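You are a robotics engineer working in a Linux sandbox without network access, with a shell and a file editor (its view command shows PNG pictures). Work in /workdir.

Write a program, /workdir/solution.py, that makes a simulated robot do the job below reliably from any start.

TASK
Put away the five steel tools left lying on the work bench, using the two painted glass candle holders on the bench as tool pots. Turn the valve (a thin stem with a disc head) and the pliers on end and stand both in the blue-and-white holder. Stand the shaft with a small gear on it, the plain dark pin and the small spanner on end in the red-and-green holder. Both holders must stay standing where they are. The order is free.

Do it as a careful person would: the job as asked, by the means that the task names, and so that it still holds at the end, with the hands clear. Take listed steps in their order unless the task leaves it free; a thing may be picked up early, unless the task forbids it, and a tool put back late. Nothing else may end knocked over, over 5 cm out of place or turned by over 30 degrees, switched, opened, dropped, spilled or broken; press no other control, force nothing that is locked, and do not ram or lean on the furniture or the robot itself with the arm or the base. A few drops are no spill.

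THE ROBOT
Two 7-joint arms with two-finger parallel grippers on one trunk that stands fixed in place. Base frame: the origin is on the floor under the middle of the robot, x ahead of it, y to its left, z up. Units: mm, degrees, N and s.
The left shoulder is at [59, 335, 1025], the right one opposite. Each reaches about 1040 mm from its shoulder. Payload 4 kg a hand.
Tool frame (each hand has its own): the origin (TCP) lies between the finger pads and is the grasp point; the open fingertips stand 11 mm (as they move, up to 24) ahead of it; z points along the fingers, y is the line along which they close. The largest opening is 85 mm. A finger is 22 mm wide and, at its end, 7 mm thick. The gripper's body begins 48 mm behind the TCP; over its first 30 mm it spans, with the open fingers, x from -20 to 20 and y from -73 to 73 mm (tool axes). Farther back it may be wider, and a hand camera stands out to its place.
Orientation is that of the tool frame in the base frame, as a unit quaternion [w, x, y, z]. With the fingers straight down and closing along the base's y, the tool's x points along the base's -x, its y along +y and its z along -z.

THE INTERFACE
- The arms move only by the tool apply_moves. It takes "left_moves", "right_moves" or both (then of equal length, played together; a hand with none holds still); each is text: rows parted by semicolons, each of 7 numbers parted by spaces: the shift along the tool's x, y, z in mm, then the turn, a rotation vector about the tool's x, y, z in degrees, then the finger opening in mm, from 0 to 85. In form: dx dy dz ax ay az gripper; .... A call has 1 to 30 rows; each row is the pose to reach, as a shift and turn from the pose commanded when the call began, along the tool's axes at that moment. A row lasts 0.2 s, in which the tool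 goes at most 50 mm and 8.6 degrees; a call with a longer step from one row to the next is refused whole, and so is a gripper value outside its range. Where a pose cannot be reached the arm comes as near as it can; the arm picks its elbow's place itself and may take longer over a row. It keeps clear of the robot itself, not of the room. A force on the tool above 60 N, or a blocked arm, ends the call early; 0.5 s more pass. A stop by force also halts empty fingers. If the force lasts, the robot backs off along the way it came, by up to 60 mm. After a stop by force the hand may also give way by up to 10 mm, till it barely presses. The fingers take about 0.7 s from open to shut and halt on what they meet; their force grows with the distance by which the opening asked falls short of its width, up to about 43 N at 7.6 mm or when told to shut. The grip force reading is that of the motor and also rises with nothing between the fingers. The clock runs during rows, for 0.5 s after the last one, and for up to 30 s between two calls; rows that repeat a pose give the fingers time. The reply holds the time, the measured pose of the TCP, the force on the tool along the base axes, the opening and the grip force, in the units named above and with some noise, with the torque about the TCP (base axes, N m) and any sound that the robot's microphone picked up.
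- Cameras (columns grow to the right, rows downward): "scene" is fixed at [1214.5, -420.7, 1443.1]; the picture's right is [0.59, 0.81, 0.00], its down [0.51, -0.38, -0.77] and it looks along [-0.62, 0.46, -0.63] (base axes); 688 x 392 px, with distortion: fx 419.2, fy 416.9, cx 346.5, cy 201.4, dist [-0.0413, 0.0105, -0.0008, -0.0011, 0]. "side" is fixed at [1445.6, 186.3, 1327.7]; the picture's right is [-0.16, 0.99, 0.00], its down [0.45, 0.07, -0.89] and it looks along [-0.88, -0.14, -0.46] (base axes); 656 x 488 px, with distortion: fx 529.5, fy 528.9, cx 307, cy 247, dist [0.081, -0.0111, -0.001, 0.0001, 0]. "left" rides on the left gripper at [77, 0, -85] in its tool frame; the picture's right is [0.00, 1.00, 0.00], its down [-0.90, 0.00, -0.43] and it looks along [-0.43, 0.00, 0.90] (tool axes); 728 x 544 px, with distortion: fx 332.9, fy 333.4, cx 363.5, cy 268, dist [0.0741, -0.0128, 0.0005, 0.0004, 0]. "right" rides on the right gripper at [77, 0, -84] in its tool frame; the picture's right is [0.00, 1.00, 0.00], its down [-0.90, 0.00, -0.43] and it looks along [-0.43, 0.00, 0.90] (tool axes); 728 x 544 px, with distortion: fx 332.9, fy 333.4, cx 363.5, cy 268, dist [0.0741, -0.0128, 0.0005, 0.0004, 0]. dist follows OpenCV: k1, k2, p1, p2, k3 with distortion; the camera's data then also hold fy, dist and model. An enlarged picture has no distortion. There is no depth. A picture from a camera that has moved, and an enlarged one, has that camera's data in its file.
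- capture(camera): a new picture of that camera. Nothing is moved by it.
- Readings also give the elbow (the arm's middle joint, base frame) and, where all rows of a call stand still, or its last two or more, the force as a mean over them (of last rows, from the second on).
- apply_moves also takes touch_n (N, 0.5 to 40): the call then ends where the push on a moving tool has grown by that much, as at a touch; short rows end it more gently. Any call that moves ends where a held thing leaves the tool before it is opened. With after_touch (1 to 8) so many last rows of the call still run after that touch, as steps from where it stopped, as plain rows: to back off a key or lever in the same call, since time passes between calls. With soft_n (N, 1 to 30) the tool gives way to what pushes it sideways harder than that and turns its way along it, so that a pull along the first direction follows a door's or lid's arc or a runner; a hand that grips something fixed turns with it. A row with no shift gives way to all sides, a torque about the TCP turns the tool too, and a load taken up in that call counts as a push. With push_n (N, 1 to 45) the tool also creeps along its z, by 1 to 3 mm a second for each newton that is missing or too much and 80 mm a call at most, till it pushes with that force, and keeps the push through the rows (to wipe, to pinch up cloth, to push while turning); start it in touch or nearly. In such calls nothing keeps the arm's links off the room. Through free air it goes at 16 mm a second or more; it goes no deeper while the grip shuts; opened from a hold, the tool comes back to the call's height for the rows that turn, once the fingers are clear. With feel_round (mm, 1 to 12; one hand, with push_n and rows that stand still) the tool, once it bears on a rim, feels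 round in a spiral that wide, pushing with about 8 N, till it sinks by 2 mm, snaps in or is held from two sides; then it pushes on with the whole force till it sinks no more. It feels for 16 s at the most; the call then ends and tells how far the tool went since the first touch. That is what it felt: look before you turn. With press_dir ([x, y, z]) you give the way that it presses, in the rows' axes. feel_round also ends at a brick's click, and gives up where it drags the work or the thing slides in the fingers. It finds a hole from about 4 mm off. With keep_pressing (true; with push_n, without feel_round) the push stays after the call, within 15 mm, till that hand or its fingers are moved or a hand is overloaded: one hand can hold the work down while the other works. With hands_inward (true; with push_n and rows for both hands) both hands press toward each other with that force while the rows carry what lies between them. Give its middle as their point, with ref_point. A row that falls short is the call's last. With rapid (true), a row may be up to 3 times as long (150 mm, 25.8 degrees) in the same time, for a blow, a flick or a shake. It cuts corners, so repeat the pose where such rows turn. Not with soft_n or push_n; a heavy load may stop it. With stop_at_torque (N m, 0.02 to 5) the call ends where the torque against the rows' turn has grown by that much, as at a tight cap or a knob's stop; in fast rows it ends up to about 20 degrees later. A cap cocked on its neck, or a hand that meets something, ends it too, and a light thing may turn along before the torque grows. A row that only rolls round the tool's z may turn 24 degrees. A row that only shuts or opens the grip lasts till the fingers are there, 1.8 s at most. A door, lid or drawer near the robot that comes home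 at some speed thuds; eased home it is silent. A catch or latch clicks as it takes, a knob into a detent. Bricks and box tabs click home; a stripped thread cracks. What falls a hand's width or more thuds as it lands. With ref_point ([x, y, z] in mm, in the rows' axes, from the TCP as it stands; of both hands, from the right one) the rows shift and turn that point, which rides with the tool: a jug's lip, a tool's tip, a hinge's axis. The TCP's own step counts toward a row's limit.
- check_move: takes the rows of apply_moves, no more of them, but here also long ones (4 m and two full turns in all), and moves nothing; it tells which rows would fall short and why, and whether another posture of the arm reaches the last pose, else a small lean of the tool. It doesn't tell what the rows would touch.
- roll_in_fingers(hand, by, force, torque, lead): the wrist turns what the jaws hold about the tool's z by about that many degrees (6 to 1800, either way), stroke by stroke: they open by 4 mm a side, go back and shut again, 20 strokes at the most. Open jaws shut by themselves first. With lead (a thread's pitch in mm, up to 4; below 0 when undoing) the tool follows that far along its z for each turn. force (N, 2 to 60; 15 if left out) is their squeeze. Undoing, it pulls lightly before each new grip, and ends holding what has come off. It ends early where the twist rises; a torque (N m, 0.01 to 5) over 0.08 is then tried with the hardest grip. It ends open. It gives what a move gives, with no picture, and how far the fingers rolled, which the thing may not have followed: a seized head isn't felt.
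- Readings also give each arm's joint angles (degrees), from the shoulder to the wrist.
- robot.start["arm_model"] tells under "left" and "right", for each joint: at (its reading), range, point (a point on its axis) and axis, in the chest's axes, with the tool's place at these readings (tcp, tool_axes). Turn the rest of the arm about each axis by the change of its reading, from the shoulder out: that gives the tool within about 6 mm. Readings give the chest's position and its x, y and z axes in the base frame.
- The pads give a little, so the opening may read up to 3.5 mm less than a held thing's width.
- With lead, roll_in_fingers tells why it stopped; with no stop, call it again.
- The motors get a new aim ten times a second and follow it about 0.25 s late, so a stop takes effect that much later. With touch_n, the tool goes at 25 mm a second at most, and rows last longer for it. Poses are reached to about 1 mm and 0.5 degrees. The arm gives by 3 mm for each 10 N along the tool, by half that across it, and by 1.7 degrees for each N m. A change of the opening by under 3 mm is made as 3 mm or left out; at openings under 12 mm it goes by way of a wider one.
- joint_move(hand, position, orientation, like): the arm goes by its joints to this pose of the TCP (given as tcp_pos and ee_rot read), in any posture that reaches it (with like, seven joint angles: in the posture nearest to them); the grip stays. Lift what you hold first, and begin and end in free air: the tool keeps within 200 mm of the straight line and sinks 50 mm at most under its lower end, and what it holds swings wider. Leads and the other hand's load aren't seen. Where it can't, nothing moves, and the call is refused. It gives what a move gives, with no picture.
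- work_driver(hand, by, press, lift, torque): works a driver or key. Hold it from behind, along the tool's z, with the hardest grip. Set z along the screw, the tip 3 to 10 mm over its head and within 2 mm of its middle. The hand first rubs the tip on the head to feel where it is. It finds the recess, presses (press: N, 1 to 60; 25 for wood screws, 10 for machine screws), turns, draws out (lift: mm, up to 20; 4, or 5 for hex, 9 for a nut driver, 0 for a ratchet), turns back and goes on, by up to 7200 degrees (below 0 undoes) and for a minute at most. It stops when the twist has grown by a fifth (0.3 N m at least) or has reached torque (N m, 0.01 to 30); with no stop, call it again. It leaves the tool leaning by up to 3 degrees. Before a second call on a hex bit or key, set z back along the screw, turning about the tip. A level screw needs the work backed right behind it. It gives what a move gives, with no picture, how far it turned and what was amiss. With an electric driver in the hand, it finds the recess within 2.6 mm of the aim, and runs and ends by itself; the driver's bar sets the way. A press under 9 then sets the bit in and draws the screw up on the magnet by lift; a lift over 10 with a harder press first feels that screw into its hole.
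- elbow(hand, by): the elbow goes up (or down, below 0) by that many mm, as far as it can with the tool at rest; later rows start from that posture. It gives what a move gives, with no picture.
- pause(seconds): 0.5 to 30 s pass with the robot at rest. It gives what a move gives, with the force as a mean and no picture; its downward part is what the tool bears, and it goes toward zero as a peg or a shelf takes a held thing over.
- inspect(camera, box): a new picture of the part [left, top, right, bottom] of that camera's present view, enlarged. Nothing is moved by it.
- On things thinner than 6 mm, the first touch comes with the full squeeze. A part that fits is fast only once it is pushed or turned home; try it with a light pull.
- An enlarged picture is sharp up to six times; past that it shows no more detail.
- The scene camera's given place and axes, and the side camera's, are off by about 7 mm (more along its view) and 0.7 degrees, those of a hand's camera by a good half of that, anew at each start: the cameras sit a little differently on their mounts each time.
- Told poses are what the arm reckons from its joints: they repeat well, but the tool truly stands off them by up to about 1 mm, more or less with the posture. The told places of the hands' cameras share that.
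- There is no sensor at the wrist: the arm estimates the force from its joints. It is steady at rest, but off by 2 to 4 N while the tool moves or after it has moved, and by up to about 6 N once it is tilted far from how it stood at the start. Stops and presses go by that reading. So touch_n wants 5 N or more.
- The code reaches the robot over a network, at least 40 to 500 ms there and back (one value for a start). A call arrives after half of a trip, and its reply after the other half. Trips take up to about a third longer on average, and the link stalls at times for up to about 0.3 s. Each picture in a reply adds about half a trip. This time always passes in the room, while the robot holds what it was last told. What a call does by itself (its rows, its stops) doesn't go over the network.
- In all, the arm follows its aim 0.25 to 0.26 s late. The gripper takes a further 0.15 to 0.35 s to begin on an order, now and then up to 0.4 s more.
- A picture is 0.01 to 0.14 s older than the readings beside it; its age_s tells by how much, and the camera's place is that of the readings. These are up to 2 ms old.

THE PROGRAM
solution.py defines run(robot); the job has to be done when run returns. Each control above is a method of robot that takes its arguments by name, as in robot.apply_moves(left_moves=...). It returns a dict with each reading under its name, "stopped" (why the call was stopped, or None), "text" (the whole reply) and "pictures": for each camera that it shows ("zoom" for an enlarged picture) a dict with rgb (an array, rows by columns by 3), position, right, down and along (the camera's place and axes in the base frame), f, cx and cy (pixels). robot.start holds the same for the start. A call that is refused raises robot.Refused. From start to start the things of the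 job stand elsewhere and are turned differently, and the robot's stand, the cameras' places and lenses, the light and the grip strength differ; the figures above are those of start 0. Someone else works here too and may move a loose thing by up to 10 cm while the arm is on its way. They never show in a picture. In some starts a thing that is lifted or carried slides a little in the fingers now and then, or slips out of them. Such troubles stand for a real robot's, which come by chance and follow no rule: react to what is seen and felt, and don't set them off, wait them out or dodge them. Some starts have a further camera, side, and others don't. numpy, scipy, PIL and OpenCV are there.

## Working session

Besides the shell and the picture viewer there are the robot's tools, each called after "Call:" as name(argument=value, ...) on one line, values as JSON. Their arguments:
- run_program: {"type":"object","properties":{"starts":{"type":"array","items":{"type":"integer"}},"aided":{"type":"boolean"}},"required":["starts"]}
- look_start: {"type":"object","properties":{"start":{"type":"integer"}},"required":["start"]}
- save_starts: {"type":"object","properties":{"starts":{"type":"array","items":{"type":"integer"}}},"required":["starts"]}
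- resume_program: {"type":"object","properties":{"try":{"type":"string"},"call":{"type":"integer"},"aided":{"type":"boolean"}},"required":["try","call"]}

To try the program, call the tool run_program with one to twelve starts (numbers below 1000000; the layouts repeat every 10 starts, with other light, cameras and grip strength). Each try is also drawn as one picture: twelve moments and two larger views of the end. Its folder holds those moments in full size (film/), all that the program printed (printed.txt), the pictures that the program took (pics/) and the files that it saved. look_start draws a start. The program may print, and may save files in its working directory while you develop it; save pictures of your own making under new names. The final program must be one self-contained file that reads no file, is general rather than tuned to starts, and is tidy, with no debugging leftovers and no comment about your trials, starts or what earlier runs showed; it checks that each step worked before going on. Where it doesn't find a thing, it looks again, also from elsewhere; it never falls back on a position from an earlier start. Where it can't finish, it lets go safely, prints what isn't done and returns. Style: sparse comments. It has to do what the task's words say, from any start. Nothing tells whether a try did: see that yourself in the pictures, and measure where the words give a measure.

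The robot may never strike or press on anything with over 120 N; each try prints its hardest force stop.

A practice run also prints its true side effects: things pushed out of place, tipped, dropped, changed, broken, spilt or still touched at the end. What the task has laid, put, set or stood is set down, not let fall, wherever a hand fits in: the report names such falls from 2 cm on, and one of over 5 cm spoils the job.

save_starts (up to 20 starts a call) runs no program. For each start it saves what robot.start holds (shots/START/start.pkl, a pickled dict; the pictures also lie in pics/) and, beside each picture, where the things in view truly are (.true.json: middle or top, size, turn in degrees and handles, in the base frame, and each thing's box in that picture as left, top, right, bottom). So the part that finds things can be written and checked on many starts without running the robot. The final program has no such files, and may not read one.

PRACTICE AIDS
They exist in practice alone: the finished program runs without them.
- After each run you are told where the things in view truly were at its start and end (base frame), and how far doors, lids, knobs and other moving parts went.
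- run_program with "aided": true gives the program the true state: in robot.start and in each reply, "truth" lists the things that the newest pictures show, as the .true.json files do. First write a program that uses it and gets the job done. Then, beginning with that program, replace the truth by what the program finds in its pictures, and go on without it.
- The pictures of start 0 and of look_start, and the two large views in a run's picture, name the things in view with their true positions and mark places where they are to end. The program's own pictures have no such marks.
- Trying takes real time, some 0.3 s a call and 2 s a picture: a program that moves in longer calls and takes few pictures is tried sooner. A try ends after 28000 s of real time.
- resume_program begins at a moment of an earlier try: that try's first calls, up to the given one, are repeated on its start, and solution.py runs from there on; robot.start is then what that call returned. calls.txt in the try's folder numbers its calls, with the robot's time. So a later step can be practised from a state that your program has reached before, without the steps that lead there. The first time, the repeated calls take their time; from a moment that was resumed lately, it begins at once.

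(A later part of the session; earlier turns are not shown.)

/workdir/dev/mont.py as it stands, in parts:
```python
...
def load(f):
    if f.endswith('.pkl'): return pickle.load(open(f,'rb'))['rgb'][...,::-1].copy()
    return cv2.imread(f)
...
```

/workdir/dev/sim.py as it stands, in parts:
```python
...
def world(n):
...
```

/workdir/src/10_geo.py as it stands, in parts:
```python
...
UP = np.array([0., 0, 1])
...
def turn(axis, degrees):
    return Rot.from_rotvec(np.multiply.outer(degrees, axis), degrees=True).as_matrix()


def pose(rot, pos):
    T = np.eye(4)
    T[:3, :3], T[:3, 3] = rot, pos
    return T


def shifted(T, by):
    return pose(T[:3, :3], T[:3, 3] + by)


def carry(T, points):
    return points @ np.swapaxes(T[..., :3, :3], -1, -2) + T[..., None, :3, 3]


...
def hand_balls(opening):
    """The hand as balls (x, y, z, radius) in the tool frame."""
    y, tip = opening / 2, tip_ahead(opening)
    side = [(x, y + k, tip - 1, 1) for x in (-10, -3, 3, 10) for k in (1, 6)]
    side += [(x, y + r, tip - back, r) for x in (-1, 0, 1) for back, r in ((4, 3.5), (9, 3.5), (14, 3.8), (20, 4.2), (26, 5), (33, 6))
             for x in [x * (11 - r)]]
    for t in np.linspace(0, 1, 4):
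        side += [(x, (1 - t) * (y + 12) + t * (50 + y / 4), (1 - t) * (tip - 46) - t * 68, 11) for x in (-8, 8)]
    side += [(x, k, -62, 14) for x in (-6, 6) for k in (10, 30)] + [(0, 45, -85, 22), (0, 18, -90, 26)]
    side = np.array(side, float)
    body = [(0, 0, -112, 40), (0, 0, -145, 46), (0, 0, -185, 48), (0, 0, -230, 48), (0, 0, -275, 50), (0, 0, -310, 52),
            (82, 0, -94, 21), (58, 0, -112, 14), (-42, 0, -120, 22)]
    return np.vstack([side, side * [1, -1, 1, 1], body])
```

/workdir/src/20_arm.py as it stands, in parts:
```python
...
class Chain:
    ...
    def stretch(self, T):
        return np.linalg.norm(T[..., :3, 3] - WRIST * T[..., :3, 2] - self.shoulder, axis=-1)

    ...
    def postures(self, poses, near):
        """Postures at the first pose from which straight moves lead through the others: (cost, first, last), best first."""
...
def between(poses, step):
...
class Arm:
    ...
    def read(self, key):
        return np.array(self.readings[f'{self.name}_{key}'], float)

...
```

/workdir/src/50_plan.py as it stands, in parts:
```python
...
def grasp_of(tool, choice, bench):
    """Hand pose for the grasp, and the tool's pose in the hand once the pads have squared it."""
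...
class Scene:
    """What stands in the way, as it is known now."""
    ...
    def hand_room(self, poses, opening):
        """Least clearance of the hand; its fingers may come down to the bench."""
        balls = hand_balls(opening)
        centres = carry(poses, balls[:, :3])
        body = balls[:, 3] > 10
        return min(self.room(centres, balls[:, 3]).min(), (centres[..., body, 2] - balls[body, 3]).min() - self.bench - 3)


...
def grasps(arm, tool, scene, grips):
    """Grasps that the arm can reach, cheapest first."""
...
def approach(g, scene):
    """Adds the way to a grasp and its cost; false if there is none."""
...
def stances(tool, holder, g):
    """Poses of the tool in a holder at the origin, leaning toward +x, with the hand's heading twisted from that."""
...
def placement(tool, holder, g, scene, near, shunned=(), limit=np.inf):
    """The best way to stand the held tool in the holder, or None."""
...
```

```bash
cd /workdir && cat src/50_plan.py dev/lib.py dev/sim.py dev/t5.py dev/e4.py dev/mont.py
```

```text
import itertools
from types import SimpleNamespace

import numpy as np
from scipy.spatial import cKDTree

SLOTS = {'red': (-65, 15, 95), 'blue': (-25,)}


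def bearing(v):
    return np.degrees(np.arctan2(v[1], v[0]))


def apart(a, b):
    return np.abs((np.subtract(a, b) + 180) % 360 - 180)


def rise_of(T):
    """The direction along a standing tool from its foot to its top."""
    return T[:3, 0] * np.sign(T[2, 0])


def pinch_point(lean, side, width, height):
    """Middle of the pad's level section at a height over its lowest corner, in the tool frame."""
    s, c = np.sin(np.radians(abs(lean))), np.cos(np.radians(lean))
    run = min(22, height / max(s, 1e-6))
    return np.array([side * (1 if lean >= 0 else -1) * (run / 2 - 11), 0, tip_ahead(width) - (height - run * s / 2) / c])


def grasp_of(tool, choice, bench):
    """Hand pose for the grasp, and the tool's pose in the hand once the pads have squared it."""
    end, x, width, lean, side, yaw, roll = choice
    toward_foot = unit(end * tool.pose[:3, 0] * [1, 1, 0])
    s, c = np.sin(np.radians(lean)), np.cos(np.radians(lean))
    z, across = s * toward_foot - c * UP, side * (c * toward_foot + s * UP)
    square = np.column_stack([across, np.cross(z, across), z])
    point = tool.pose[:3, 3] + x * tool.pose[:3, 0]
    opening = width + 16 + abs(yaw) / 3
    pinch = pinch_point(lean, side, width, max(1, point[2] - bench - 0.7 - (opening / 2 + 7) * abs(np.sin(np.radians(roll)))))
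    R = turn(UP, yaw) @ turn(toward_foot, roll) @ square
    G = pose(R, point - R @ pinch)
    return SimpleNamespace(choice=choice, end=end, width=width, opening=opening, pose=G, pinch=pinch,
                           held=np.linalg.inv(pose(square, point - square @ pinch)) @ tool.pose)


class Scene:
    """What stands in the way, as it is known now."""

    def __init__(self, bench, holders, tools):
        self.bench, self.holders, self.tools = bench, [h for h in holders if h.centre is not None], [t for t in tools if t.pose is not None]
        self.tree = cKDTree(np.vstack([carry(t.pose, t.points) for t in self.tools] + [np.zeros((1, 3))]))

    def to_holders(self, points):
        return np.min([h.distance(points) for h in self.holders] + [np.full(points.shape[:-1], 99.)], 0)

    def to_tools(self, points):
        return np.minimum(self.tree.query(points, distance_upper_bound=120)[0], 120)

    def room(self, centres, radii):
        return np.minimum(self.to_holders(centres), self.to_tools(centres)) - radii

    def hand_room(self, poses, opening):
        """Least clearance of the hand; its fingers may come down to the bench."""
        balls = hand_balls(opening)
        centres = carry(poses, balls[:, :3])
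        body = balls[:, 3] > 10
        return min(self.room(centres, balls[:, 3]).min(), (centres[..., body, 2] - balls[body, 3]).min() - self.bench - 3)


def tight(room, wanted):
    return max(0, wanted - room) ** 2 / wanted


def grasps(arm, tool, scene, grips):
    """Grasps that the arm can reach, cheapest first."""
    out = []
    skews = [(0, 0)] + [(s * yaw, 0) for yaw in (7, 14) for s in (1, -1)]
    if not tool.flat:
        skews += [(s * yaw, k * 6) for yaw in (14, 20) for s in (1, -1) for k in (1, -1)]
    for (end, x, width, cost), lean, side, (yaw, roll) in itertools.product(grips, (45, 35, 25, 15, 7, 0, -7), (1, -1), skews):
        g = grasp_of(tool, (end, x, width, lean, side, yaw, roll), scene.bench)
        if arm.chain.stretch(g.pose) < REACH:
            g.arm = arm
            g.cost = cost + abs(lean - tool.best_lean) / 12 + 1.5 * (side < 0) + abs(yaw) / 4 + abs(roll) / 2
            g.cost += max(0, arm.chain.stretch(g.pose) - 690) / 30
            out.append(g)
    return sorted(out, key=lambda g: g.cost)


def approach(g, scene):
    """Adds the way to a grasp and its cost; false if there is none."""
    chain = g.arm.chain
    g.near = shifted(g.pose, 12 * UP)
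    g.look = chain.drawn_in(shifted(g.pose, 60 * UP - 55 * g.pose[:3, 2]))
    g.lifted = chain.drawn_in(shifted(g.pose, 60 * UP))
    room = min(scene.hand_room(between([g.look, g.near, g.pose, g.lifted], 10), g.opening), scene.hand_room(g.look, 85) - 3)
    if room < 1.5:
        return False
    g.postures = chain.postures([g.look, g.near, g.pose, g.lifted], g.arm.joints)
    if not g.postures:
        return False
    g.cost += tight(room, 7)
    return True


def stances(tool, holder, g):
    """Poses of the tool in a holder at the origin, leaning toward +x, with the hand's heading twisted from that."""
    held_z = g.held[2, :3] * [0, 1, 1]
    own = np.column_stack([[-g.end, 0, 0], unit(held_z), np.cross([-g.end, 0, 0], unit(held_z))])
    for offset, twist in itertools.product(tool.offsets, (0, 15, -15, 30, -30, 45, -45, 60, -60)):
        best = None
        for lean in (0,) if tool.stands else range(4, 27):
            up = turn([0, 1, 0], lean) @ UP
            out = unit(heading(twist) - up * (heading(twist) @ up))
            R = np.column_stack([up, out, np.cross(up, out)]) @ own.T
            T = pose(R, [offset, 0, holder.FLOOR] + up * tool.half)
            T[2, 3] += holder.FLOOR - carry(T, tool.points)[:, 2].min()
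            if holder.distance(carry(T, tool.points) + holder.centre).min() < 1.5:
                break
            best = T, lean
        if best:
            yield best[0], abs(twist) / (20 if tool.flat else 30) + abs(best[1] - 14) / 6 * (not tool.stands)


def placement(tool, holder, g, scene, near, shunned=(), limit=np.inf):
    """The best way to stand the held tool in the holder, or None."""
    chain, from_tool = g.arm.chain, np.linalg.inv(g.held)
    inside = [t for t in scene.tools if t.stored and t.holder == holder.name]
    taken = [bearing(rise_of(t.pose)) for t in inside if not t.stands]
    slots = [s for s in SLOTS[holder.name] if all(apart(s, a) > 40 for a in taken)] or SLOTS[holder.name]
    options = []
    for local, cost in stances(tool, holder, g):
        for direction in range(-180, 180, 10):
            T = pose(turn(UP, direction), holder.centre) @ local
            P = T @ from_tool
            stretch = chain.stretch(shifted(P, (holder.HEIGHT + 8) * UP))
            if stretch < REACH and P[2, 2] < 0.05:
                foot = T[:3, 3] - rise_of(T) * tool.half
                again = sum(4 * max(0, 1 - np.linalg.norm(foot - f) / 12) for f in shunned)
                options.append((cost + apart(slots, direction).min() / 20 + again + max(0, stretch - 690) / 30, direction, T, P, foot))
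    release = max(g.width + 12, 16)
    rated = []
    for cost, direction, T, P, foot in sorted(options, key=lambda o: o[0])[:260]:
        if cost > min([limit] + [r[0] + 1 for r in rated]):
            break
        up, back = rise_of(T), unit(0.5 * UP - P[:3, 2])
        away = shifted(P, 55 * back)
        room = scene.hand_room(between([P, away], 8), release)
        if room < 1:
            continue
        ways = []
        for inward in (0, 6, 12) if not tool.stands else (0, -5):
            aside = -inward * heading(direction)
            way = [shifted(P, aside + (holder.HEIGHT + 8) * UP), shifted(P, aside + 14 * UP), shifted(P, 7 * up)]
            poses = between(way + [P], 6)
            points = carry(poses @ g.held, tool.points)
            entry = points[:len(poses) // 2]
            squeeze = (tight(min(room, scene.hand_room(poses, g.width)), 7) + 0.6 * tight(scene.to_tools(points).min() - 1, 7)
                       + tight(scene.to_holders(entry).min(), 8) + 3 * tight(scene.to_holders(points).min(), 1))
            ways.append((squeeze, way))
        squeeze, way = min(ways, key=lambda w: w[0])
        rated.append((cost + squeeze, SimpleNamespace(tool_pose=T, pose=P, way=way, away=away, release=release, up=up, foot=foot)))
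    top = max([holder.centre[2] + holder.HEIGHT] + [carry(t.pose, t.points)[:, 2].max() for t in inside])
    best = None
    for cost, p in sorted(rated, key=lambda r: r[0])[:5]:
        if best and cost > best.cost:
            break
        outward = unit((holder.centre - chain.shoulder) * [1, 1, 0])
        p.stage = chain.drawn_in(shifted(p.pose, (max(top + 15, holder.centre[2] + 110) - p.foot[2]) * UP - 45 * outward))
        postures = chain.postures([p.stage] + p.way + [p.pose, p.away], near)
        if postures:
            p.cost, p.postures = cost + 0.3 * postures[0][0], postures
            best = p if best is None or p.cost < best.cost else best
    return best


def plan_transfer(arms, tool, holder, scene, others, shunned=()):
    """The cheapest grasp from which the tool can be stood in its holder."""
    best = None
    for g in sorted((g for arm in arms for g in grasps(arm, tool, scene, tool.grips)), key=lambda g: g.cost):
        if best and g.cost + 1.5 > best.total:
            break
        if not approach(g, scene):
            continue
        cost, g.first, g.last = g.postures[0]
        g.place = placement(tool, holder, g, others, g.last, limit=best.total - g.cost if best else np.inf)
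        if g.place:
            g.total = g.cost + 0.3 * cost + g.place.cost + 3 * shunned.count((g.arm.name, g.choice))
            best = g if best is None or g.total < best.total else best
    return best


def arm_gap(centres, radii, other, postures):
    theirs, sizes = other.chain.balls(postures, 85)
    big, mine = sizes > 5.5, radii > 5.5
    theirs, sizes = theirs[:, big].reshape(-1, 3), np.tile(sizes[big], len(postures))
    return (np.linalg.norm(centres[:, mine, None] - theirs, axis=-1) - sizes - radii[mine, None]).min((1, 2)) - 12


def route(arm, other, goal, scene):
    """Postures that lead to the goal with the hand near a straight line, as low as is clear; or None."""
    chain, start = arm.chain, arm.joints
    held = None if arm.tool is None else carry(arm.held, arm.tool.points[::4])

    def room(q):
        centres, radii = chain.balls(q, arm.width, held)
        things = np.minimum(scene.room(centres, radii), centres[..., 2] - radii - scene.bench).min(1)
        return np.minimum(things, arm_gap(centres, radii, other, other.joints[None]))

    ends = chain.forward(np.array([start, goal]))[0][:, :3, 3]
    at_ends = room(np.array([start, goal]))
    random = np.random.default_rng(1)
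    for k, rise in enumerate([0, 30, 60, 100, 150, 200] + [120] * 40):
        n = max(int(np.abs(goal - start).max() / 0.75) + 1, int(np.linalg.norm(ends[1] - ends[0]) / 260) + 1, 3 if rise else 1)
        t = np.arange(n + 1)[:, None] / n
        way = start + t * (goal - start)
        if n > 1:
            detour = rise * UP + (random.normal(size=3) * [70, 70, 40] - [60, 0, 0]) * (k > 5)
            T = chain.forward(way)[0]
            T[:, :3, 3] = ends[0] + t * (ends[1] - ends[0]) + detour * np.minimum(1, 3.5 * np.minimum(t, 1 - t))
            q, ok = chain.solve(np.array([chain.drawn_in(x) for x in T]), way)
            ok[[0, -1]] = False
            ok &= np.abs(q - way).max(1) < 0.9
            way[ok] = q[ok]
        dense = np.vstack([np.linspace(a, b, 14) for a, b in zip(way, way[1:])])
        tcp = chain.forward(dense)[0][:, :3, 3]
        wanted = np.min([np.full(len(dense), 30.)] + [r - 3 + 0.15 * np.linalg.norm(tcp - e, axis=1) for r, e in zip(at_ends, ends)], 0)
        if (room(dense) > wanted).all() and tcp[:, 0].max() < max(ends[:, 0].max(), 780) + 50:
            return way[1:]
    return None


def lookouts(arm, target, across):
    """Hand poses from which the camera sees the target against the bench, looking along +-across; cheapest first."""
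    out = []
    for azimuth, distance, pitch, roll in itertools.product(range(-180, 180, 15), (380, 460), (38, 50), (0, 180)):
        place = target - distance * (np.cos(np.radians(pitch)) * heading(azimuth) - np.sin(np.radians(pitch)) * UP)
        T = camera_at(place, azimuth, 90 - pitch + (17 if roll else -17), roll)
        if 380 < arm.chain.stretch(T) < 700 and place[0] < 860:
            out.append((8 * (1 - abs(unit(target - place) @ across)) + distance / 150, T))
    return sorted(out, key=lambda o: o[0])
import glob,pickle,time,sys,json
for _f in sorted(glob.glob('/workdir/src/[1-8]*.py')): exec(compile(open(_f).read(),_f,'exec'))
from mont import mont
np.set_printoptions(suppress=True,linewidth=200,precision=2)
NAMES={'gear shaft':'pinion shaft','pin':'steel drift pin','spanner':'old spanner','valve':'engine valve','pliers':'pair of pliers'}
def hide_own(v,opening=85):
    R=v.told_rot@np.array([[0,1,0],[-.9026,0,-.4305],[-.4305,0,.9026]])
    T=pose(R,v.told_pos-R@CAMERA); b=hand_balls(opening); b=b[(b[:,2]>-95)&(b[:,0]<30)]
    v.hide(carry(T,b[:,:3]),b[:,3]+4)
import sys; sys.path.insert(0,'/workdir/dev')
from lib import *
class FakeRobot:
    Refused=Exception
    def __init__(s,n): s.start=pickle.load(open(f'/workdir/shots/{n}/start.pkl','rb'))
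def world(n):
    rb=FakeRobot(n); rd=dict(rb.start); arms=[Arm(rb,h,rd) for h in('left','right')]
    for a in arms: rd[a.name+'_joint angles']=[-51,-2,-34,106,-10,53,21]
    th=json.load(open(f'/workdir/shots/{n}/pics/000_scene.true.json'))['things']
    T={t['name']:t for t in th}
    H={'blue':Holder('blue',1),'red':Holder('red',1.05)}
    for t in th:
        if t['name']=='candle holder': H['blue' if t['size'][0]==48 else 'red'].centre=np.array([*t['top'][:2],800.])
    tools=make_tools()
    for t in tools:
        c=T[NAMES[t.name]]['centre']; t.pose=t.lying(c[0],c[1]-(3.5 if t.name=='pliers' else 0),92 if t.name=='valve' else 0,800)
    return rd,arms,H,tools
if __name__=='__main__':
  for n in map(int,sys.argv[1:]):
    rd,arms,H,tools=world(n); print('layout',n)
    for t in tools:
        t0=time.time()
        sc=Scene(800,H.values(),tools); ot=Scene(800,H.values(),[x for x in tools if x is not t])
        g=plan_transfer(arms,t,H[t.holder],sc,ot)
        if g is None: print('  ',t.name,'NONE'); continue
        p=g.place
        print('  ',t.name,g.arm.name,g.choice,'c %.1f %.1f'%(g.cost,p.cost),'lean %.0f dir %.0f'%(np.degrees(np.arccos(p.up[2])),bearing(p.up)),'hand az %.0f pitch %.0f'%(bearing(p.pose[:3,2]),-np.degrees(np.arcsin(p.pose[2,2]))),(p.foot-H[t.holder].centre).round(),'dq',np.degrees(np.abs(p.postures[0][1]-g.last).max()).round(),'%.1fs'%(time.time()-t0))
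        t.pose=p.tool_pose; t.stored=True
import sys; sys.path.insert(0,'dev')
from lib import *
for f in sorted(glob.glob('runs/005*/survey.pkl'))[:int(sys.argv[1])]:
    pics,truth=pickle.load(open(f,'rb')); m,z=pickle.load(open(f.replace('survey','cal'),'rb'))
    views=[View(p,h,m[h]) for h,p in pics]
    for v in views: hide_own(v); v.set_wood(v.wood_colour(z))
    T={t['name']:t for t in truth}
    H={('blue' if t['size'][0]==48 else 'red'):np.array([*t['top'][:2],800.]) for t in truth if t['name']=='candle holder'}
    t0=time.time(); print(f)
    for h in (Holder('blue',1),Holder('red',1.05)):
        q,c=standing_holder(views,h,z); print('   ',c-H[h.name])
    for t in make_tools():
        F=lying_tools(views,t,z)
        print(t.name,[round(float(q),2) for q,_ in F],F[0][1][:3,3]-T[NAMES[t.name]]['centre'],F[0][1][:2,0])
    print(time.time()-t0)
mont([np.where(v.free[...,None]>0,v.rgb[...,::-1],v.rgb[...,::-1]//2+np.uint8([0,0,100])) for v in views[:1]]+[(np.dstack([views[0].maps[k] for k in ks])*255).astype(np.uint8) for ks in (('steel','steel','red'),('paint','blue','wood'))],2,'v/a.png',600)
import pickle
def run(robot):
    rd=dict(robot.start)
    arms=[Arm(robot,n,rd) for n in ('left','right')]
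    out=[]
    def look(a,place,az,tilt,roll,snap=True):
        T=camera_at(np.array(place)*[1,a.side,1],az*a.side,tilt,roll*a.side)
        c,q,_=a.chain.postures([T],a.joints)[0]
        a.swing(q,T); print(a.name,round(c,1),np.degrees(q).round(),rd['time_s'])
        if snap: out.append((a.name,robot.capture(camera=a.name)['pictures'][a.name]))
    for a in arms:
        look(a,(440,340,1150),-25,18,0)
        look(a,(690,270,1160),-20,14,-90)
        look(a,(560,300,1200),0,26,180)
    for a in arms:
        look(a,(660,70,1160),-25,22,180)
        look(a,(500,400,1200),0,25,180,False)
    pickle.dump((out,robot.start['truth']),open('survey.pkl','wb'))
import sys,cv2,numpy as np,pickle
def load(f):
    if f.endswith('.pkl'): return pickle.load(open(f,'rb'))['rgb'][...,::-1].copy()
    return cv2.imread(f)
def mont(ims,cols,out,w=None,names=None):
    if w: ims=[cv2.resize(i,(w,int(i.shape[0]*w/i.shape[1])),interpolation=cv2.INTER_AREA if w<i.shape[1] else cv2.INTER_CUBIC) for i in ims]
    H=max(i.shape[0] for i in ims);W=max(i.shape[1] for i in ims)
    rows=(len(ims)+cols-1)//cols
    M=np.zeros((rows*H,cols*W,3),np.uint8)
    for k,i in enumerate(ims):
        i=i.copy()
        if names: cv2.putText(i,names[k],(3,14),0,0.45,(0,255,255),1)
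        M[k//cols*H:k//cols*H+i.shape[0],k%cols*W:k%cols*W+i.shape[1]]=i
    cv2.imwrite(out,M)
if __name__=='__main__':
    out,cols,w=sys.argv[1],int(sys.argv[2]),int(sys.argv[3])
    mont([load(f) for f in sys.argv[4:]],cols,out,w,[f.split('/')[-1] if len(set(x.split('/')[1] for x in sys.argv[4:]))==1 else f.split('/')[1]+'/'+f.split('/')[-1] for f in sys.argv[4:]])
```

View /workdir/start0/pics/000_scene.png

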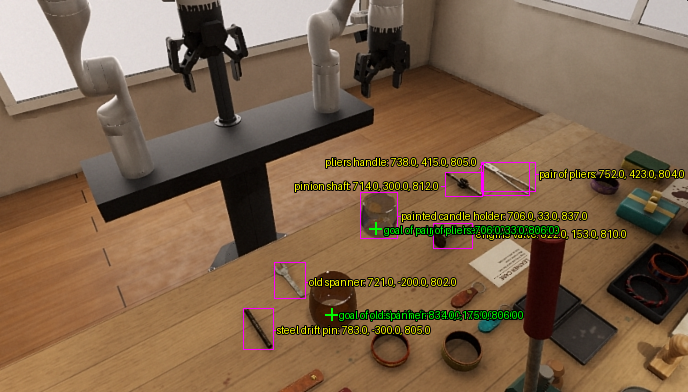

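```bash
cd /workdir && ls runs v shots | head -120 && cat dev/e3.py && python3 - <<'E'
import json
for n in range(10):
    th=json.load(open(f'shots/{n}/pics/000_scene.true.json'))['things']
    T={t['name']:t for t in th}
    print(n,[(t['size'][0],t['top'][:2]) for t in th if t['name']=='candle holder'],T['engine valve']['centre'],T['steel drift pin']['centre'],T['old spanner']['centre'])
E
```

```text
runs:
002_start0
003_start3
004_start3
005_start0
005_start1
005_start14
005_start15
005_start16
005_start17
005_start18
005_start19
005_start2
005_start23
005_start32
005_start47

shots:
0
1
10
11
12
13
14
15
16
17
18
19
2
3
4
5
6
7
8
9

v:
a.png
b.png
scene_a.png
side_a.png
def hand_frame(u, alpha, side):
    a=np.radians(alpha)
    z=np.sin(a)*u-np.cos(a)*UP
    x=side*(np.cos(a)*u+np.sin(a)*UP)
    return np.column_stack([x,np.cross(z,x),z])
def pinch_point(alpha, side, width, height):
    # middle of the pad's section at `height` above its lowest corner, tool frame
    a=np.radians(abs(alpha)); sg=side*(1 if alpha>=0 else -1)
    p1=np.array([-11,-height/np.cos(a)])
    x2=min(11,-11+height/max(np.sin(a),1e-6))
    p2=np.array([x2,-(height-(x2+11)*np.sin(a))/np.cos(a)])
    m=(p1+p2)/2
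    return np.array([sg*m[0],0,tip_ahead(width)+m[1]])
def run(robot):
    d=Dev(robot); st=robot.start
    np.set_printoptions(suppress=True,precision=1)
    C={h:Chain(st['arm_model'][h],np.array(st['chest position']),st['chest axes']) for h in ('left','right')}
    def to(h,T):
        q0=np.radians(d.r[h+'_joint angles'])
        seeds=np.radians([[-15,35,-45,80,j5,j6,j7] for j5,j6 in ((20,70),(20,-40),(-120,60),(120,60),(-120,-60),(120,-60)) for j7 in (-120,0,120)])
        seeds=np.vstack([q0,seeds])
        q,ok=C[h].solve(T[:3,3],T[:3,:3],seeds,rest=np.radians(-45))
        cost=np.linalg.norm(q-q0,axis=1)+1000*~ok+10*np.maximum(0,np.abs(q[:,[0,2,4,6]])-2.7).sum(1)
        q=q[cost.argmin()]
        d.jm(h,T[:3,3],T[:3,:3],np.degrees(q))
        print('  to',h,cost.min().round(1),np.degrees(q).round(),d.r[h+'_joint angles'],d.r['time_s'],d.r['stopped'],d.r[h+'_width'])
    def line(h,T,**kw):
        d.go(h,T[:3,3],T[:3,:3],**kw)
        print('  line',np.array(d.r[h+'_tcp_pos'])-T[:3,3],d.r[h+'_joint angles'],d.r[h+'_contact_force'],d.r[h+'_width'],d.r[h+'_finger_force'],d.r['time_s'])
    def now(h):
        p,R=pose0(d.r,h); return pose(R,p)
    def truth(tag):
        r=robot.inspect(camera='scene',box=[0,0,688,392]) if 0 else robot.capture(camera='scene')
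        for t in r['truth']:
            if t['name'] in NAMES.values() or t['name'] in('painted candle holder','pliers handle'): print('     ',tag,t['name'],t['centre'],t.get('yaw'),t.get('tilt'),t.get('foot_top_z'),t.get('now'))
    NAMES={'gear shaft':'pinion shaft','pin':'steel drift pin','spanner':'old spanner','valve':'engine valve','pliers':'pair of pliers'}
    T={t['name']:t for t in st['truth']}
    H={('blue' if t['size'][0]==48 else 'red'):np.array([*t['top'][:2],800.]) for t in st['truth'] if t['name']=='candle holder'}
    tools={t.name:t for t in make_tools()}
    for n,t in tools.items():
        c=T[NAMES[n]]['centre']; t.pose=t.lying(c[0],c[1]-(3.5 if n=='pliers' else 0),92 if n=='valve' else 0,800)
    park={h:pose(frame(0,25,180),[390,450*s,1090]) for h,s in (('left',1),('right',-1))}
    for n,h,gi,alpha,side,az,rho,lean in JOBS:
        o='left' if h=='right' else 'right'
        t=tools[n]; sg,sx,w,_=t.grips[gi]
        print(n)
        hc=H[t.holder]
        # observer
        camp=hc+heading(az+(90 if o=='left' else -90)+(35 if o=='left' else -35))*330+[0,0,260]
        al=unit(hc+[0,0,90]-camp); azo=np.degrees(np.arctan2(al[1],al[0])); pitch=np.degrees(np.arcsin(-al[2]))
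        Ro=frame(azo,90-pitch-25+8,0)
        to(o,pose(Ro,camp-Ro@[77,0,-85]))
        u=sg*t.pose[:3,0]; u=unit(u*[1,1,0])
        g=carry(t.pose,np.array([[sx,0,0.]]))[0]
        R=hand_frame(u,alpha,side)
        pp=pinch_point(alpha,side,w,g[2]-800-0.5)
        G=pose(R,g-R@pp)
        wo=w+16
        to(h,shifted(G,-R[:,2]*70+[0,0,40]))
        line(h,shifted(G,[0,0,8]),grip=wo)
        line(h,shifted(G,[0,0,-5]),step=1,touch_n=7)
        c=now(h); low=carry(c,np.array([[x,y,tip_ahead(wo)] for x in(-11,11) for y in (-wo/2-7,wo/2+7)]))[:,2].min()
        print('  touch: tip z',low,d.r['stopped'])
        line(h,shifted(c,[0,0,800.8-low if 0 else 1.2]))
        line(h,now(h),grip=0)
        robot.pause(seconds=0.5)
        G=now(h); inhand=np.linalg.inv(G)@t.pose
        line(h,shifted(G,[0,0,40]),step=15)
        d.cap(h,n+'_lift')
        line(h,shifted(G,[0,0,150]))
        # place
        hv=heading(az); dvec=np.cos(np.radians(lean))*UP+np.sin(np.radians(lean))*hv
        a=-sg*dvec; cz=-unit(hv-dvec*(hv@dvec))
        Rt=np.column_stack([a,np.cross(cz,a),cz])
        foot=hc+hv*rho+[0,0,6]
        P=pose(Rt,foot+dvec*t.half)@np.linalg.inv(inhand)
        pre=shifted(P,dvec*20+UP*85-hv*(0))
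        to(h,shifted(pre,[0,0,70]))
        line(h,pre)
        truth('held')
        d.cap(h,n+'_pre'); d.zoom(o,[363-150,225-112,363+150,225+112],n+'_obs')
        line(h,shifted(P,dvec*20+UP*60),step=15)
        line(h,shifted(P,dvec*10),step=10,touch_n=8)
        line(h,shifted(P,-dvec*8),step=1,touch_n=6)
        print('  floor',(now(h)[:3,3]-P[:3,3]),d.r['stopped'])
        line(h,shifted(now(h),dvec*1))
        d.zoom(o,[363-150,225-112,363+150,225+112],n+'_in')
        line(h,now(h),grip=w+10)
        c=now(h)
        line(h,shifted(c,-c[:3,2]*50+UP*10),step=8)
        line(h,shifted(now(h),UP*80))
        d.zoom(o,[363-150,225-112,363+150,225+112],n+'_out')
        truth('after')
        d.grip[h]=85; line(h,now(h))
        to(h,park[h])
JOBS=[('gear shaft','left',0,40,1,-45,6,14),('pin','right',0,45,1,10,10,14),('spanner','right',0,40,1,75,10,15),('valve','left',0,35,1,-30,-8,0),('pliers','left',0,0,-1,-30,15,10)]
0 [(48.0, [706.0, 33.0]), (50.0, [834.0, -175.0])] [822.0, 153.0, 810.0] [783.0, -300.0, 805.0] [721.0, -200.0, 802.0]
1 [(48.0, [773.0, -92.0]), (50.0, [846.0, -234.0])] [822.0, 104.0, 810.0] [783.0, -350.0, 805.0] [721.0, -250.0, 802.0]
2 [(48.0, [633.0, -45.0]), (50.0, [733.0, -266.0])] [722.0, 104.0, 810.0] [683.0, -350.0, 805.0] [621.0, -250.0, 802.0]
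3 [(48.0, [642.0, 28.0]), (50.0, [794.0, -161.0])] [772.0, 154.0, 810.0] [733.0, -300.0, 805.0] [671.0, -200.0, 802.0]
4 [(48.0, [634.0, -25.0]), (50.0, [797.0, -91.0])] [772.0, 104.0, 810.0] [733.0, -350.0, 805.0] [671.0, -250.0, 802.0]
5 [(48.0, [622.0, -62.0]), (50.0, [764.0, -126.0])] [772.0, 54.0, 810.0] [733.0, -400.0, 805.0] [671.0, -300.0, 802.0]
6 [(48.0, [676.0, 6.0]), (50.0, [770.0, -137.0])] [772.0, 104.0, 810.0] [733.0, -350.0, 805.0] [671.0, -250.0, 802.0]
7 [(48.0, [721.0, -152.0]), (50.0, [750.0, -298.0])] [722.0, 54.0, 810.0] [683.0, -400.0, 805.0] [621.0, -300.0, 802.0]
8 [(48.0, [687.0, -41.0]), (50.0, [793.0, -247.0])] [772.0, 104.0, 810.0] [733.0, -350.0, 805.0] [671.0, -250.0, 802.0]
9 [(48.0, [658.0, 59.0]), (50.0, [781.0, -92.0])] [772.0, 154.0, 810.0] [733.0, -300.0, 805.0] [671.0, -200.0, 802.0]
```

```bash
cd /workdir && cat > dev/t6.py <<'E'
import sys; sys.path.insert(0,'/workdir/dev')
from sim import *
rd,arms,H,tools=world(int(sys.argv[1]))
for t in tools:
    sc=Scene(800,H.values(),tools); ot=Scene(800,H.values(),[x for x in tools if x is not t])
    G=sorted((g for arm in arms for g in grasps(arm,t,sc,t.grips)),key=lambda g:g.cost)
    print(t.name,len(G))
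    for g in G[:6]:
        t0=time.time()
        ok=approach(g,sc); t1=time.time()
        room=(sc.hand_room(between([g.look,g.near,g.pose,g.lifted],10),g.opening),sc.hand_room(g.look,85))
        p=placement(t,H[t.holder],g,ot,g.postures[0][2]) if ok else None
        print('   ',g.arm.name,g.choice,round(g.cost,1),ok,np.round(room,1),p and round(p.cost,1),len(list(stances(t,H[t.holder],g))),'%.2f %.2f'%(t1-t0,time.time()-t1))
E
python3 dev/t6.py 0
```

```text
gear shaft 242
    left (1, -36, 7.2, 35, 1, 0, 0) 0.0 True [ 8. 47.] None 18 0.02 0.05
    left (1, -36, 7.2, 45, 1, 0, 0) 0.8 True [ 8. 47.] None 18 0.02 0.04
    left (1, -36, 7.2, 25, 1, 0, 0) 0.8 True [ 7.2 47. ] None 18 0.02 0.08
    left (1, -36, 7.2, 35, -1, 0, 0) 1.5 True [ 8. 47.] None 18 0.02 0.05
    left (1, -36, 7.2, 15, 1, 0, 0) 1.7 True [ 7.1 47. ] 9.2 18 0.02 0.23
    left (1, -36, 7.2, 35, 1, 7, 0) 1.8 True [ 7.9 47. ] None 18 0.02 0.05
pin 156
    right (1, -37, 9, 35, 1, 0, 0) 0.0 True [ 8.1 47. ] None 27 0.02 0.18
    right (1, -37, 9, 45, 1, 0, 0) 0.8 True [ 8.1 47. ] None 27 0.02 0.17
    right (1, -37, 9, 25, 1, 0, 0) 0.8 True [ 8.2 47. ] None 27 0.02 0.19
    right (1, -37, 9, 35, -1, 0, 0) 1.5 True [ 8.1 47. ] None 27 0.02 0.18
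    right (1, -37, 9, 15, 1, 0, 0) 1.7 True [ 7.9 47. ] None 27 0.02 0.19
    right (1, -37, 9, 35, 1, 7, 0) 1.8 True [ 8.7 47. ] None 27 0.02 0.18
spanner 96
    right (1, -33, 23.6, 35, 1, 0, 0) 0.0 True [ 8. 47.] None 27 0.02 0.17
    left (1, -33, 23.6, 35, 1, 0, 0) 0.3 True [ 8. 47.] None 27 0.02 0.07
    left (1, -33, 23.6, 45, 1, 0, 0) 0.8 True [ 8. 47.] None 27 0.02 0.06
    right (1, -33, 23.6, 45, 1, 0, 0) 0.8 True [ 8. 47.] None 27 0.02 0.17
    right (1, -33, 23.6, 25, 1, 0, 0) 0.8 True [ 8. 47.] None 27 0.02 0.18
    right (1, -33, 23.6, 35, -1, 0, 0) 1.5 True [ 8. 47.] None 27 0.02 0.17
valve 20
    left (-1, 34, 5.6, 35, 1, 14, 0) 4.3 True [ 8.1 47. ] 7.0 9 0.02 0.43
    left (-1, 34, 5.6, 45, 1, 14, 0) 4.8 True [ 8.9 47. ] 0.9 9 0.02 0.25
    left (-1, 34, 5.6, 35, -1, 14, 0) 5.8 True [ 8.1 47. ] 7.0 9 0.02 0.43
    left (-1, 34, 5.6, 45, -1, 14, 0) 6.4 True [ 6.1 47. ] 0.9 9 0.02 0.22
    left (-1, 34, 5.6, 35, 1, 14, 6) 6.5 True [ 8.7 47. ] 4.0 9 0.02 0.53
    left (-1, 34, 5.6, 45, 1, 14, 6) 7.3 True [ 9.3 47. ] 0.8 9 0.02 0.23
pliers 90
    left (-1, 26, 32.5, -7, 1, 0, 0) 1.9 True [ 7.9 47. ] None 18 0.02 0.13
    left (-1, 14, 29, -7, 1, 0, 0) 3.3 True [ 7. 47.] None 18 0.02 0.14
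    left (-1, 26, 32.5, -7, -1, 0, 0) 3.4 True [ 7.9 47. ] None 18 0.02 0.13
    left (-1, 26, 32.5, -7, 1, 7, 0) 3.7 True [ 7.6 47. ] None 18 0.02 0.13
    left (-1, 26, 32.5, -7, 1, -7, 0) 3.7 True [ 7.6 47. ] None 18 0.02 0.13
    left (-1, 14, 29, -7, -1, 0, 0) 4.8 True [ 7. 47.] None 18 0.03 0.14
```

```bash
cd /workdir && cat > dev/t7.py <<'E'
import sys; sys.path.insert(0,'/workdir/dev')
from sim import *
rd,arms,H,tools=world(0)
for ti,ch,arm in ((1,(1,-37,9,35,1,0,0),arms[1]),(0,(1,-36,7.2,35,1,0,0),arms[0]),(4,(-1,26,32.5,-7,1,0,0),arms[0])):
    t=tools[ti]; holder=H[t.holder]
    ot=Scene(800,H.values(),[x for x in tools if x is not t])
    g=grasp_of(t,ch,800); g.arm=arm
    print(t.name,g.held)
    for local,cost in list(stances(t,holder,g))[::9]:
        for direction in (-60,-30,0,30):
            T=pose(turn(UP,direction),holder.centre)@local
            P=T@np.linalg.inv(g.held)
            b=hand_balls(g.width+12); c=carry(P,b[:,:3]); r=ot.room(c,b[:,3]); i=r.argmin()
            print(direction,round(cost,1),'lean',np.degrees(np.arccos(abs(T[2,0]))).round(),P[:3,3]-holder.centre,P[:3,2],arm.chain.stretch(shifted(P,83*UP)).round(),r.min().round(1),b[i],c[i]-holder.centre)
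E
python3 dev/t7.py
```

```text
pin [[ 0.82  0.    0.57 22.8 ]
 [ 0.   -1.    0.    0.  ]
 [ 0.57  0.   -0.82 42.78]
 [ 0.    0.    0.    1.  ]]
-60 0.7 lean 18.0 [  5.92 -10.25  99.46] [ 0.3  -0.52 -0.8 ] 783.0 4.9 [56.25 14.   14.76  3.5 ] [ 0.02 27.96 53.82]
-30 0.7 lean 18.0 [10.25 -5.92 99.46] [ 0.52 -0.3  -0.8 ] 702.0 4.9 [ 56.25 -14.    14.76   3.5 ] [-27.96  -0.02  53.82]
0 0.7 lean 18.0 [11.83  0.   99.46] [ 0.6  0.  -0.8] 655.0 4.9 [56.25 14.   14.76  3.5 ] [-24.21  14.    53.82]
30 0.7 lean 18.0 [10.25  5.92 99.46] [ 0.52  0.3  -0.8 ] 661.0 4.9 [56.25 14.   14.76  3.5 ] [-27.96   0.02  53.82]
-60 0.2 lean 15.0 [  6.   -10.39  99.47] [ 0.32 -0.56 -0.77] 779.0 5.7 [ 3.   16.5  22.76  1.  ] [ 26.46 -12.83  80.11]
-30 0.2 lean 15.0 [10.39 -6.   99.47] [ 0.56 -0.32 -0.77] 692.0 5.7 [ 3.   16.5  22.76  1.  ] [29.33  2.12 80.11]
0 0.2 lean 15.0 [12.    0.   99.47] [ 0.64  0.   -0.77] 640.0 5.7 [ 3.   16.5  22.76  1.  ] [24.34 16.5  80.11]
30 0.2 lean 15.0 [10.39  6.   99.47] [ 0.56  0.32 -0.77] 647.0 5.7 [  3.   -16.5   22.76   1.  ] [29.33 -2.12 80.11]
-60 0.7 lean 10.0 [ 4.47 -7.75 98.92] [ 0.35 -0.61 -0.71] 773.0 -3.2 [405.   -14.3    9.76   3.8 ] [-147.65  227.13 -194.36]
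-30 0.7 lean 10.0 [ 7.75 -4.47 98.92] [ 0.61 -0.35 -0.71] 673.0 6.9 [  3.   -16.5   22.76   1.  ] [ 11.6  -25.75  80.71]
0 0.7 lean 10.0 [ 8.95  0.   98.92] [ 0.71  0.   -0.71] 613.0 6.9 [ 3.   16.5  22.76  1.  ] [22.92 16.5  80.71]
30 0.7 lean 10.0 [ 7.75  4.47 98.92] [ 0.61  0.35 -0.71] 621.0 6.9 [ 3.   16.5  22.76  1.  ] [11.6  25.75 80.71]
gear shaft [[ 0.82  0.    0.57 27.9 ]
 [ 0.   -1.    0.    0.  ]
 [ 0.57  0.   -0.82 38.03]
 [ 0.    0.    0.    1.  ]]
-60 0.2 lean 15.0 [  7.78 -13.47 108.68] [ 0.32 -0.56 -0.77] 795.0 9.7 [ 56.25 -13.1   14.84   3.5 ] [-20.34   9.04  61.16]
-30 0.2 lean 15.0 [ 13.47  -7.78 108.68] [ 0.56 -0.32 -0.77] 772.0 9.7 [ 56.25 -13.1   14.84   3.5 ] [-22.14  -2.35  61.16]
0 0.2 lean 15.0 [ 15.55   0.   108.68] [ 0.64  0.   -0.77] 807.0 9.7 [56.25 13.1  14.84  3.5 ] [-18.    13.1   61.16]
30 0.2 lean 15.0 [ 13.47   7.78 108.68] [ 0.56  0.32 -0.77] 885.0 9.7 [56.25 13.1  14.84  3.5 ] [-22.14   2.35  61.16]
-60 0.7 lean 10.0 [  5.83 -10.09 108.96] [ 0.35 -0.61 -0.71] 771.0 -3.7 [405.    13.4    9.84   3.8 ] [-122.28  238.6  -184.38]
-30 0.7 lean 10.0 [ 10.09  -5.83 108.96] [ 0.61 -0.35 -0.71] 745.0 10.3 [ 56.25 -13.1   14.84   3.5 ] [-21.82  -2.53  58.69]
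0 0.7 lean 10.0 [ 11.65   0.   108.96] [ 0.71  0.   -0.71] 786.0 10.3 [56.25 13.1  14.84  3.5 ] [-17.63  13.1   58.69]
30 0.7 lean 10.0 [ 10.09   5.83 108.96] [ 0.61  0.35 -0.71] 875.0 10.3 [56.25 13.1  14.84  3.5 ] [-21.82   2.53  58.69]
pliers [[-0.99  0.   -0.12 25.81]
 [ 0.    1.    0.    0.  ]
 [ 0.12  0.   -0.99 17.8 ]
 [ 0.    0.    0.    1.  ]]
-60 0.3 lean 12.0 [  6.37 -11.03 110.39] [ 0.5  -0.86 -0.09] 501.0 -4.7 [405.   -26.05   7.42   3.8 ] [ -30.14    0.11 -293.72]
-30 0.3 lean 12.0 [ 11.03  -6.37 110.39] [ 0.86 -0.5  -0.09] 420.0 -4.7 [405.   -26.05   7.42   3.8 ] [ -26.16  -14.98 -293.72]
0 0.3 lean 12.0 [ 12.74   0.   110.39] [ 1.    0.   -0.09] 463.0 -4.7 [405.    26.05   7.42   3.8 ] [ -15.17   26.05 -293.72]
30 0.3 lean 12.0 [ 11.03   6.37 110.39] [ 0.86  0.5  -0.09] 596.0 -4.7 [405.    26.05   7.42   3.8 ] [ -26.16   14.98 -293.72]
-60 0.8 lean 9.0 [  5.66  -9.8  110.08] [ 0.5  -0.87 -0.03] 500.0 -2.7 [56.25 25.75 12.42  3.5 ] [33.18 -5.98 53.43]
-30 0.8 lean 9.0 [  9.8   -5.66 110.08] [ 0.87 -0.5  -0.03] 418.0 -2.7 [56.25 25.75 12.42  3.5 ] [31.73 11.42 53.43]
0 0.8 lean 9.0 [ 11.32   0.   110.08] [ 1.    0.   -0.03] 462.0 -2.7 [56.25 25.75 12.42  3.5 ] [21.77 25.75 53.43]
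30 0.8 lean 9.0 [  9.8    5.66 110.08] [ 0.87  0.5  -0.03] 596.0 -2.7 [ 56.25 -25.75  12.42   3.5 ] [ 31.73 -11.42  53.43]
```

```bash
cd /workdir && python3 - <<'E'
s=open('src/10_geo.py').read()
old=s[s.index("    side += [(x, y + r, tip - back, r)"):s.index("    for t in np.linspace(0, 1, 4):")]
new="    side += [(k * (11 - r), y + r, tip - back, r) for k in (-1, 0, 1) for back, r in ((4, 3.5), (9, 3.5), (14, 3.8), (20, 4.2), (26, 5), (33, 6))]\n"
open('src/10_geo.py','w').write(s.replace(old,new))
E
python3 dev/sim.py 0 1 2 3 7
```

```text
layout 0
   gear shaft left (1, -36, 7.2, 25, 1, 0, 0) c 0.8 2.5 lean 10 dir 10 hand az -23 pitch 34 [9. 2. 7.] dq 154.0 1.6s
   pin right (1, -37, 9, 35, 1, 0, 0) c 0.0 6.5 lean 11 dir 80 hand az 62 pitch 46 [ 3. 15.  7.] dq 94.0 14.9s
   spanner right (-1, 37, 9, -7, 1, 0, 0) c 3.5 8.1 lean 19 dir -60 hand az -28 pitch 9 [ 2. -4.  8.] dq 116.0 37.4s
   valve left (-1, 34, 5.6, 35, 1, 14, 0) c 4.3 0.9 lean 0 dir 0 hand az -20 pitch 27 [-8.  3.  6.] dq 141.0 0.4s
   pliers left (-1, 26, 32.5, -7, 1, 0, 0) c 1.9 2.8 lean 9 dir -20 hand az -20 pitch 2 [15. -5.  7.] dq 146.0 1.8s
layout 1
   gear shaft right (1, -36, 7.2, 45, 1, 0, 0) c 1.3 1.8 lean 10 dir 10 hand az 10 pitch 55 [9. 2. 7.] dq 223.0 1.1s
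   pin right (1, -37, 9, 35, 1, 0, 0) c 0.0 6.2 lean 11 dir -60 hand az -42 pitch 46 [  8. -13.   7.] dq 147.0 13.1s
   spanner right (1, -33, 23.6, -7, -1, 0, 0) c 5.0 6.2 lean 9 dir 100 hand az 55 pitch -1 [-3. 15.  7.] dq 167.0 47.4s
   valve left (-1, 34, 5.6, 35, 1, 14, 0) c 4.3 0.7 lean 0 dir 0 hand az -20 pitch 27 [-8.  3.  6.] dq 126.0 0.4s
   pliers left (-1, 26, 32.5, -7, 1, 0, 0) c 1.8 2.7 lean 9 dir -20 hand az -20 pitch 2 [15. -5.  7.] dq 135.0 2.2s
layout 2
   gear shaft right (1, -36, 7.2, 35, 1, 0, 0) c 0.0 1.4 lean 10 dir -60 hand az -60 pitch 45 [ 4. -8.  7.] dq 155.0 1.8s
   pin right (1, -37, 9, 45, 1, 0, 0) c 0.8 4.0 lean 15 dir 110 hand az 88 pitch 59 [-3.  9.  7.] dq 138.0 8.3s
   spanner right (1, -33, 23.6, -7, -1, 0, 0) c 5.0 5.9 lean 9 dir 20 hand az 65 pitch -1 [14.  5.  7.] dq 108.0 51.5s
   valve left (-1, 34, 5.6, 35, 1, 0, 0) c 0.0 0.8 lean 0 dir 0 hand az -20 pitch 27 [-8.  3.  6.] dq 135.0 0.5s
   pliers left (-1, 26, 32.5, 7, 1, 0, 0) c 0.7 2.7 lean 9 dir -20 hand az -20 pitch 16 [15. -5.  7.] dq 134.0 8.0s
layout 3
   gear shaft left (1, -36, 7.2, 25, 1, 0, 0) c 0.8 1.4 lean 10 dir -60 hand az -60 pitch 35 [ 4. -8.  7.] dq 80.0 1.1s
   pin right (1, -37, 9, 35, 1, 0, 0) c 0.0 4.9 lean 11 dir 20 hand az 2 pitch 46 [14.  5.  7.] dq 196.0 7.9s
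   spanner right (-1, 37, 9, -7, -1, 0, 0) c 5.0 4.5 lean 14 dir 100 hand az 40 pitch -0 [-2. 10.  7.] dq 124.0 35.9s
   valve left (-1, 34, 5.6, 35, 1, 0, 0) c 0.7 1.3 lean 0 dir 0 hand az -20 pitch 27 [-8.  3.  6.] dq 145.0 0.4s
   pliers left (-1, 26, 32.5, 0, 1, 0, 0) c 1.2 3.2 lean 9 dir -20 hand az -20 pitch 9 [15. -5.  7.] dq 143.0 5.5s
layout 7
   gear shaft right (1, -36, 7.2, 35, 1, 0, 0) c 0.0 1.5 lean 10 dir -70 hand az -70 pitch 45 [ 3. -8.  7.] dq 161.0 1.3s
   pin right (1, -37, 9, 45, 1, 0, 0) c 0.8 2.7 lean 15 dir 80 hand az 80 pitch 60 [ 2. 10.  7.] dq 161.0 4.7s
   spanner right (1, -33, 23.6, 45, 1, 0, 0) c 0.8 9.6 lean 15 dir 80 hand az 80 pitch 60 [ 2. 10.  7.] dq 139.0 42.7s
   valve left (-1, 34, 5.6, 35, 1, 0, 0) c 0.0 0.7 lean 0 dir 0 hand az -20 pitch 27 [-8.  3.  6.] dq 124.0 0.4s
   pliers left (-1, 26, 32.5, 7, 1, 0, 0) c 0.7 2.6 lean 9 dir -20 hand az -20 pitch 16 [15. -5.  7.] dq 113.0 7.4s
```

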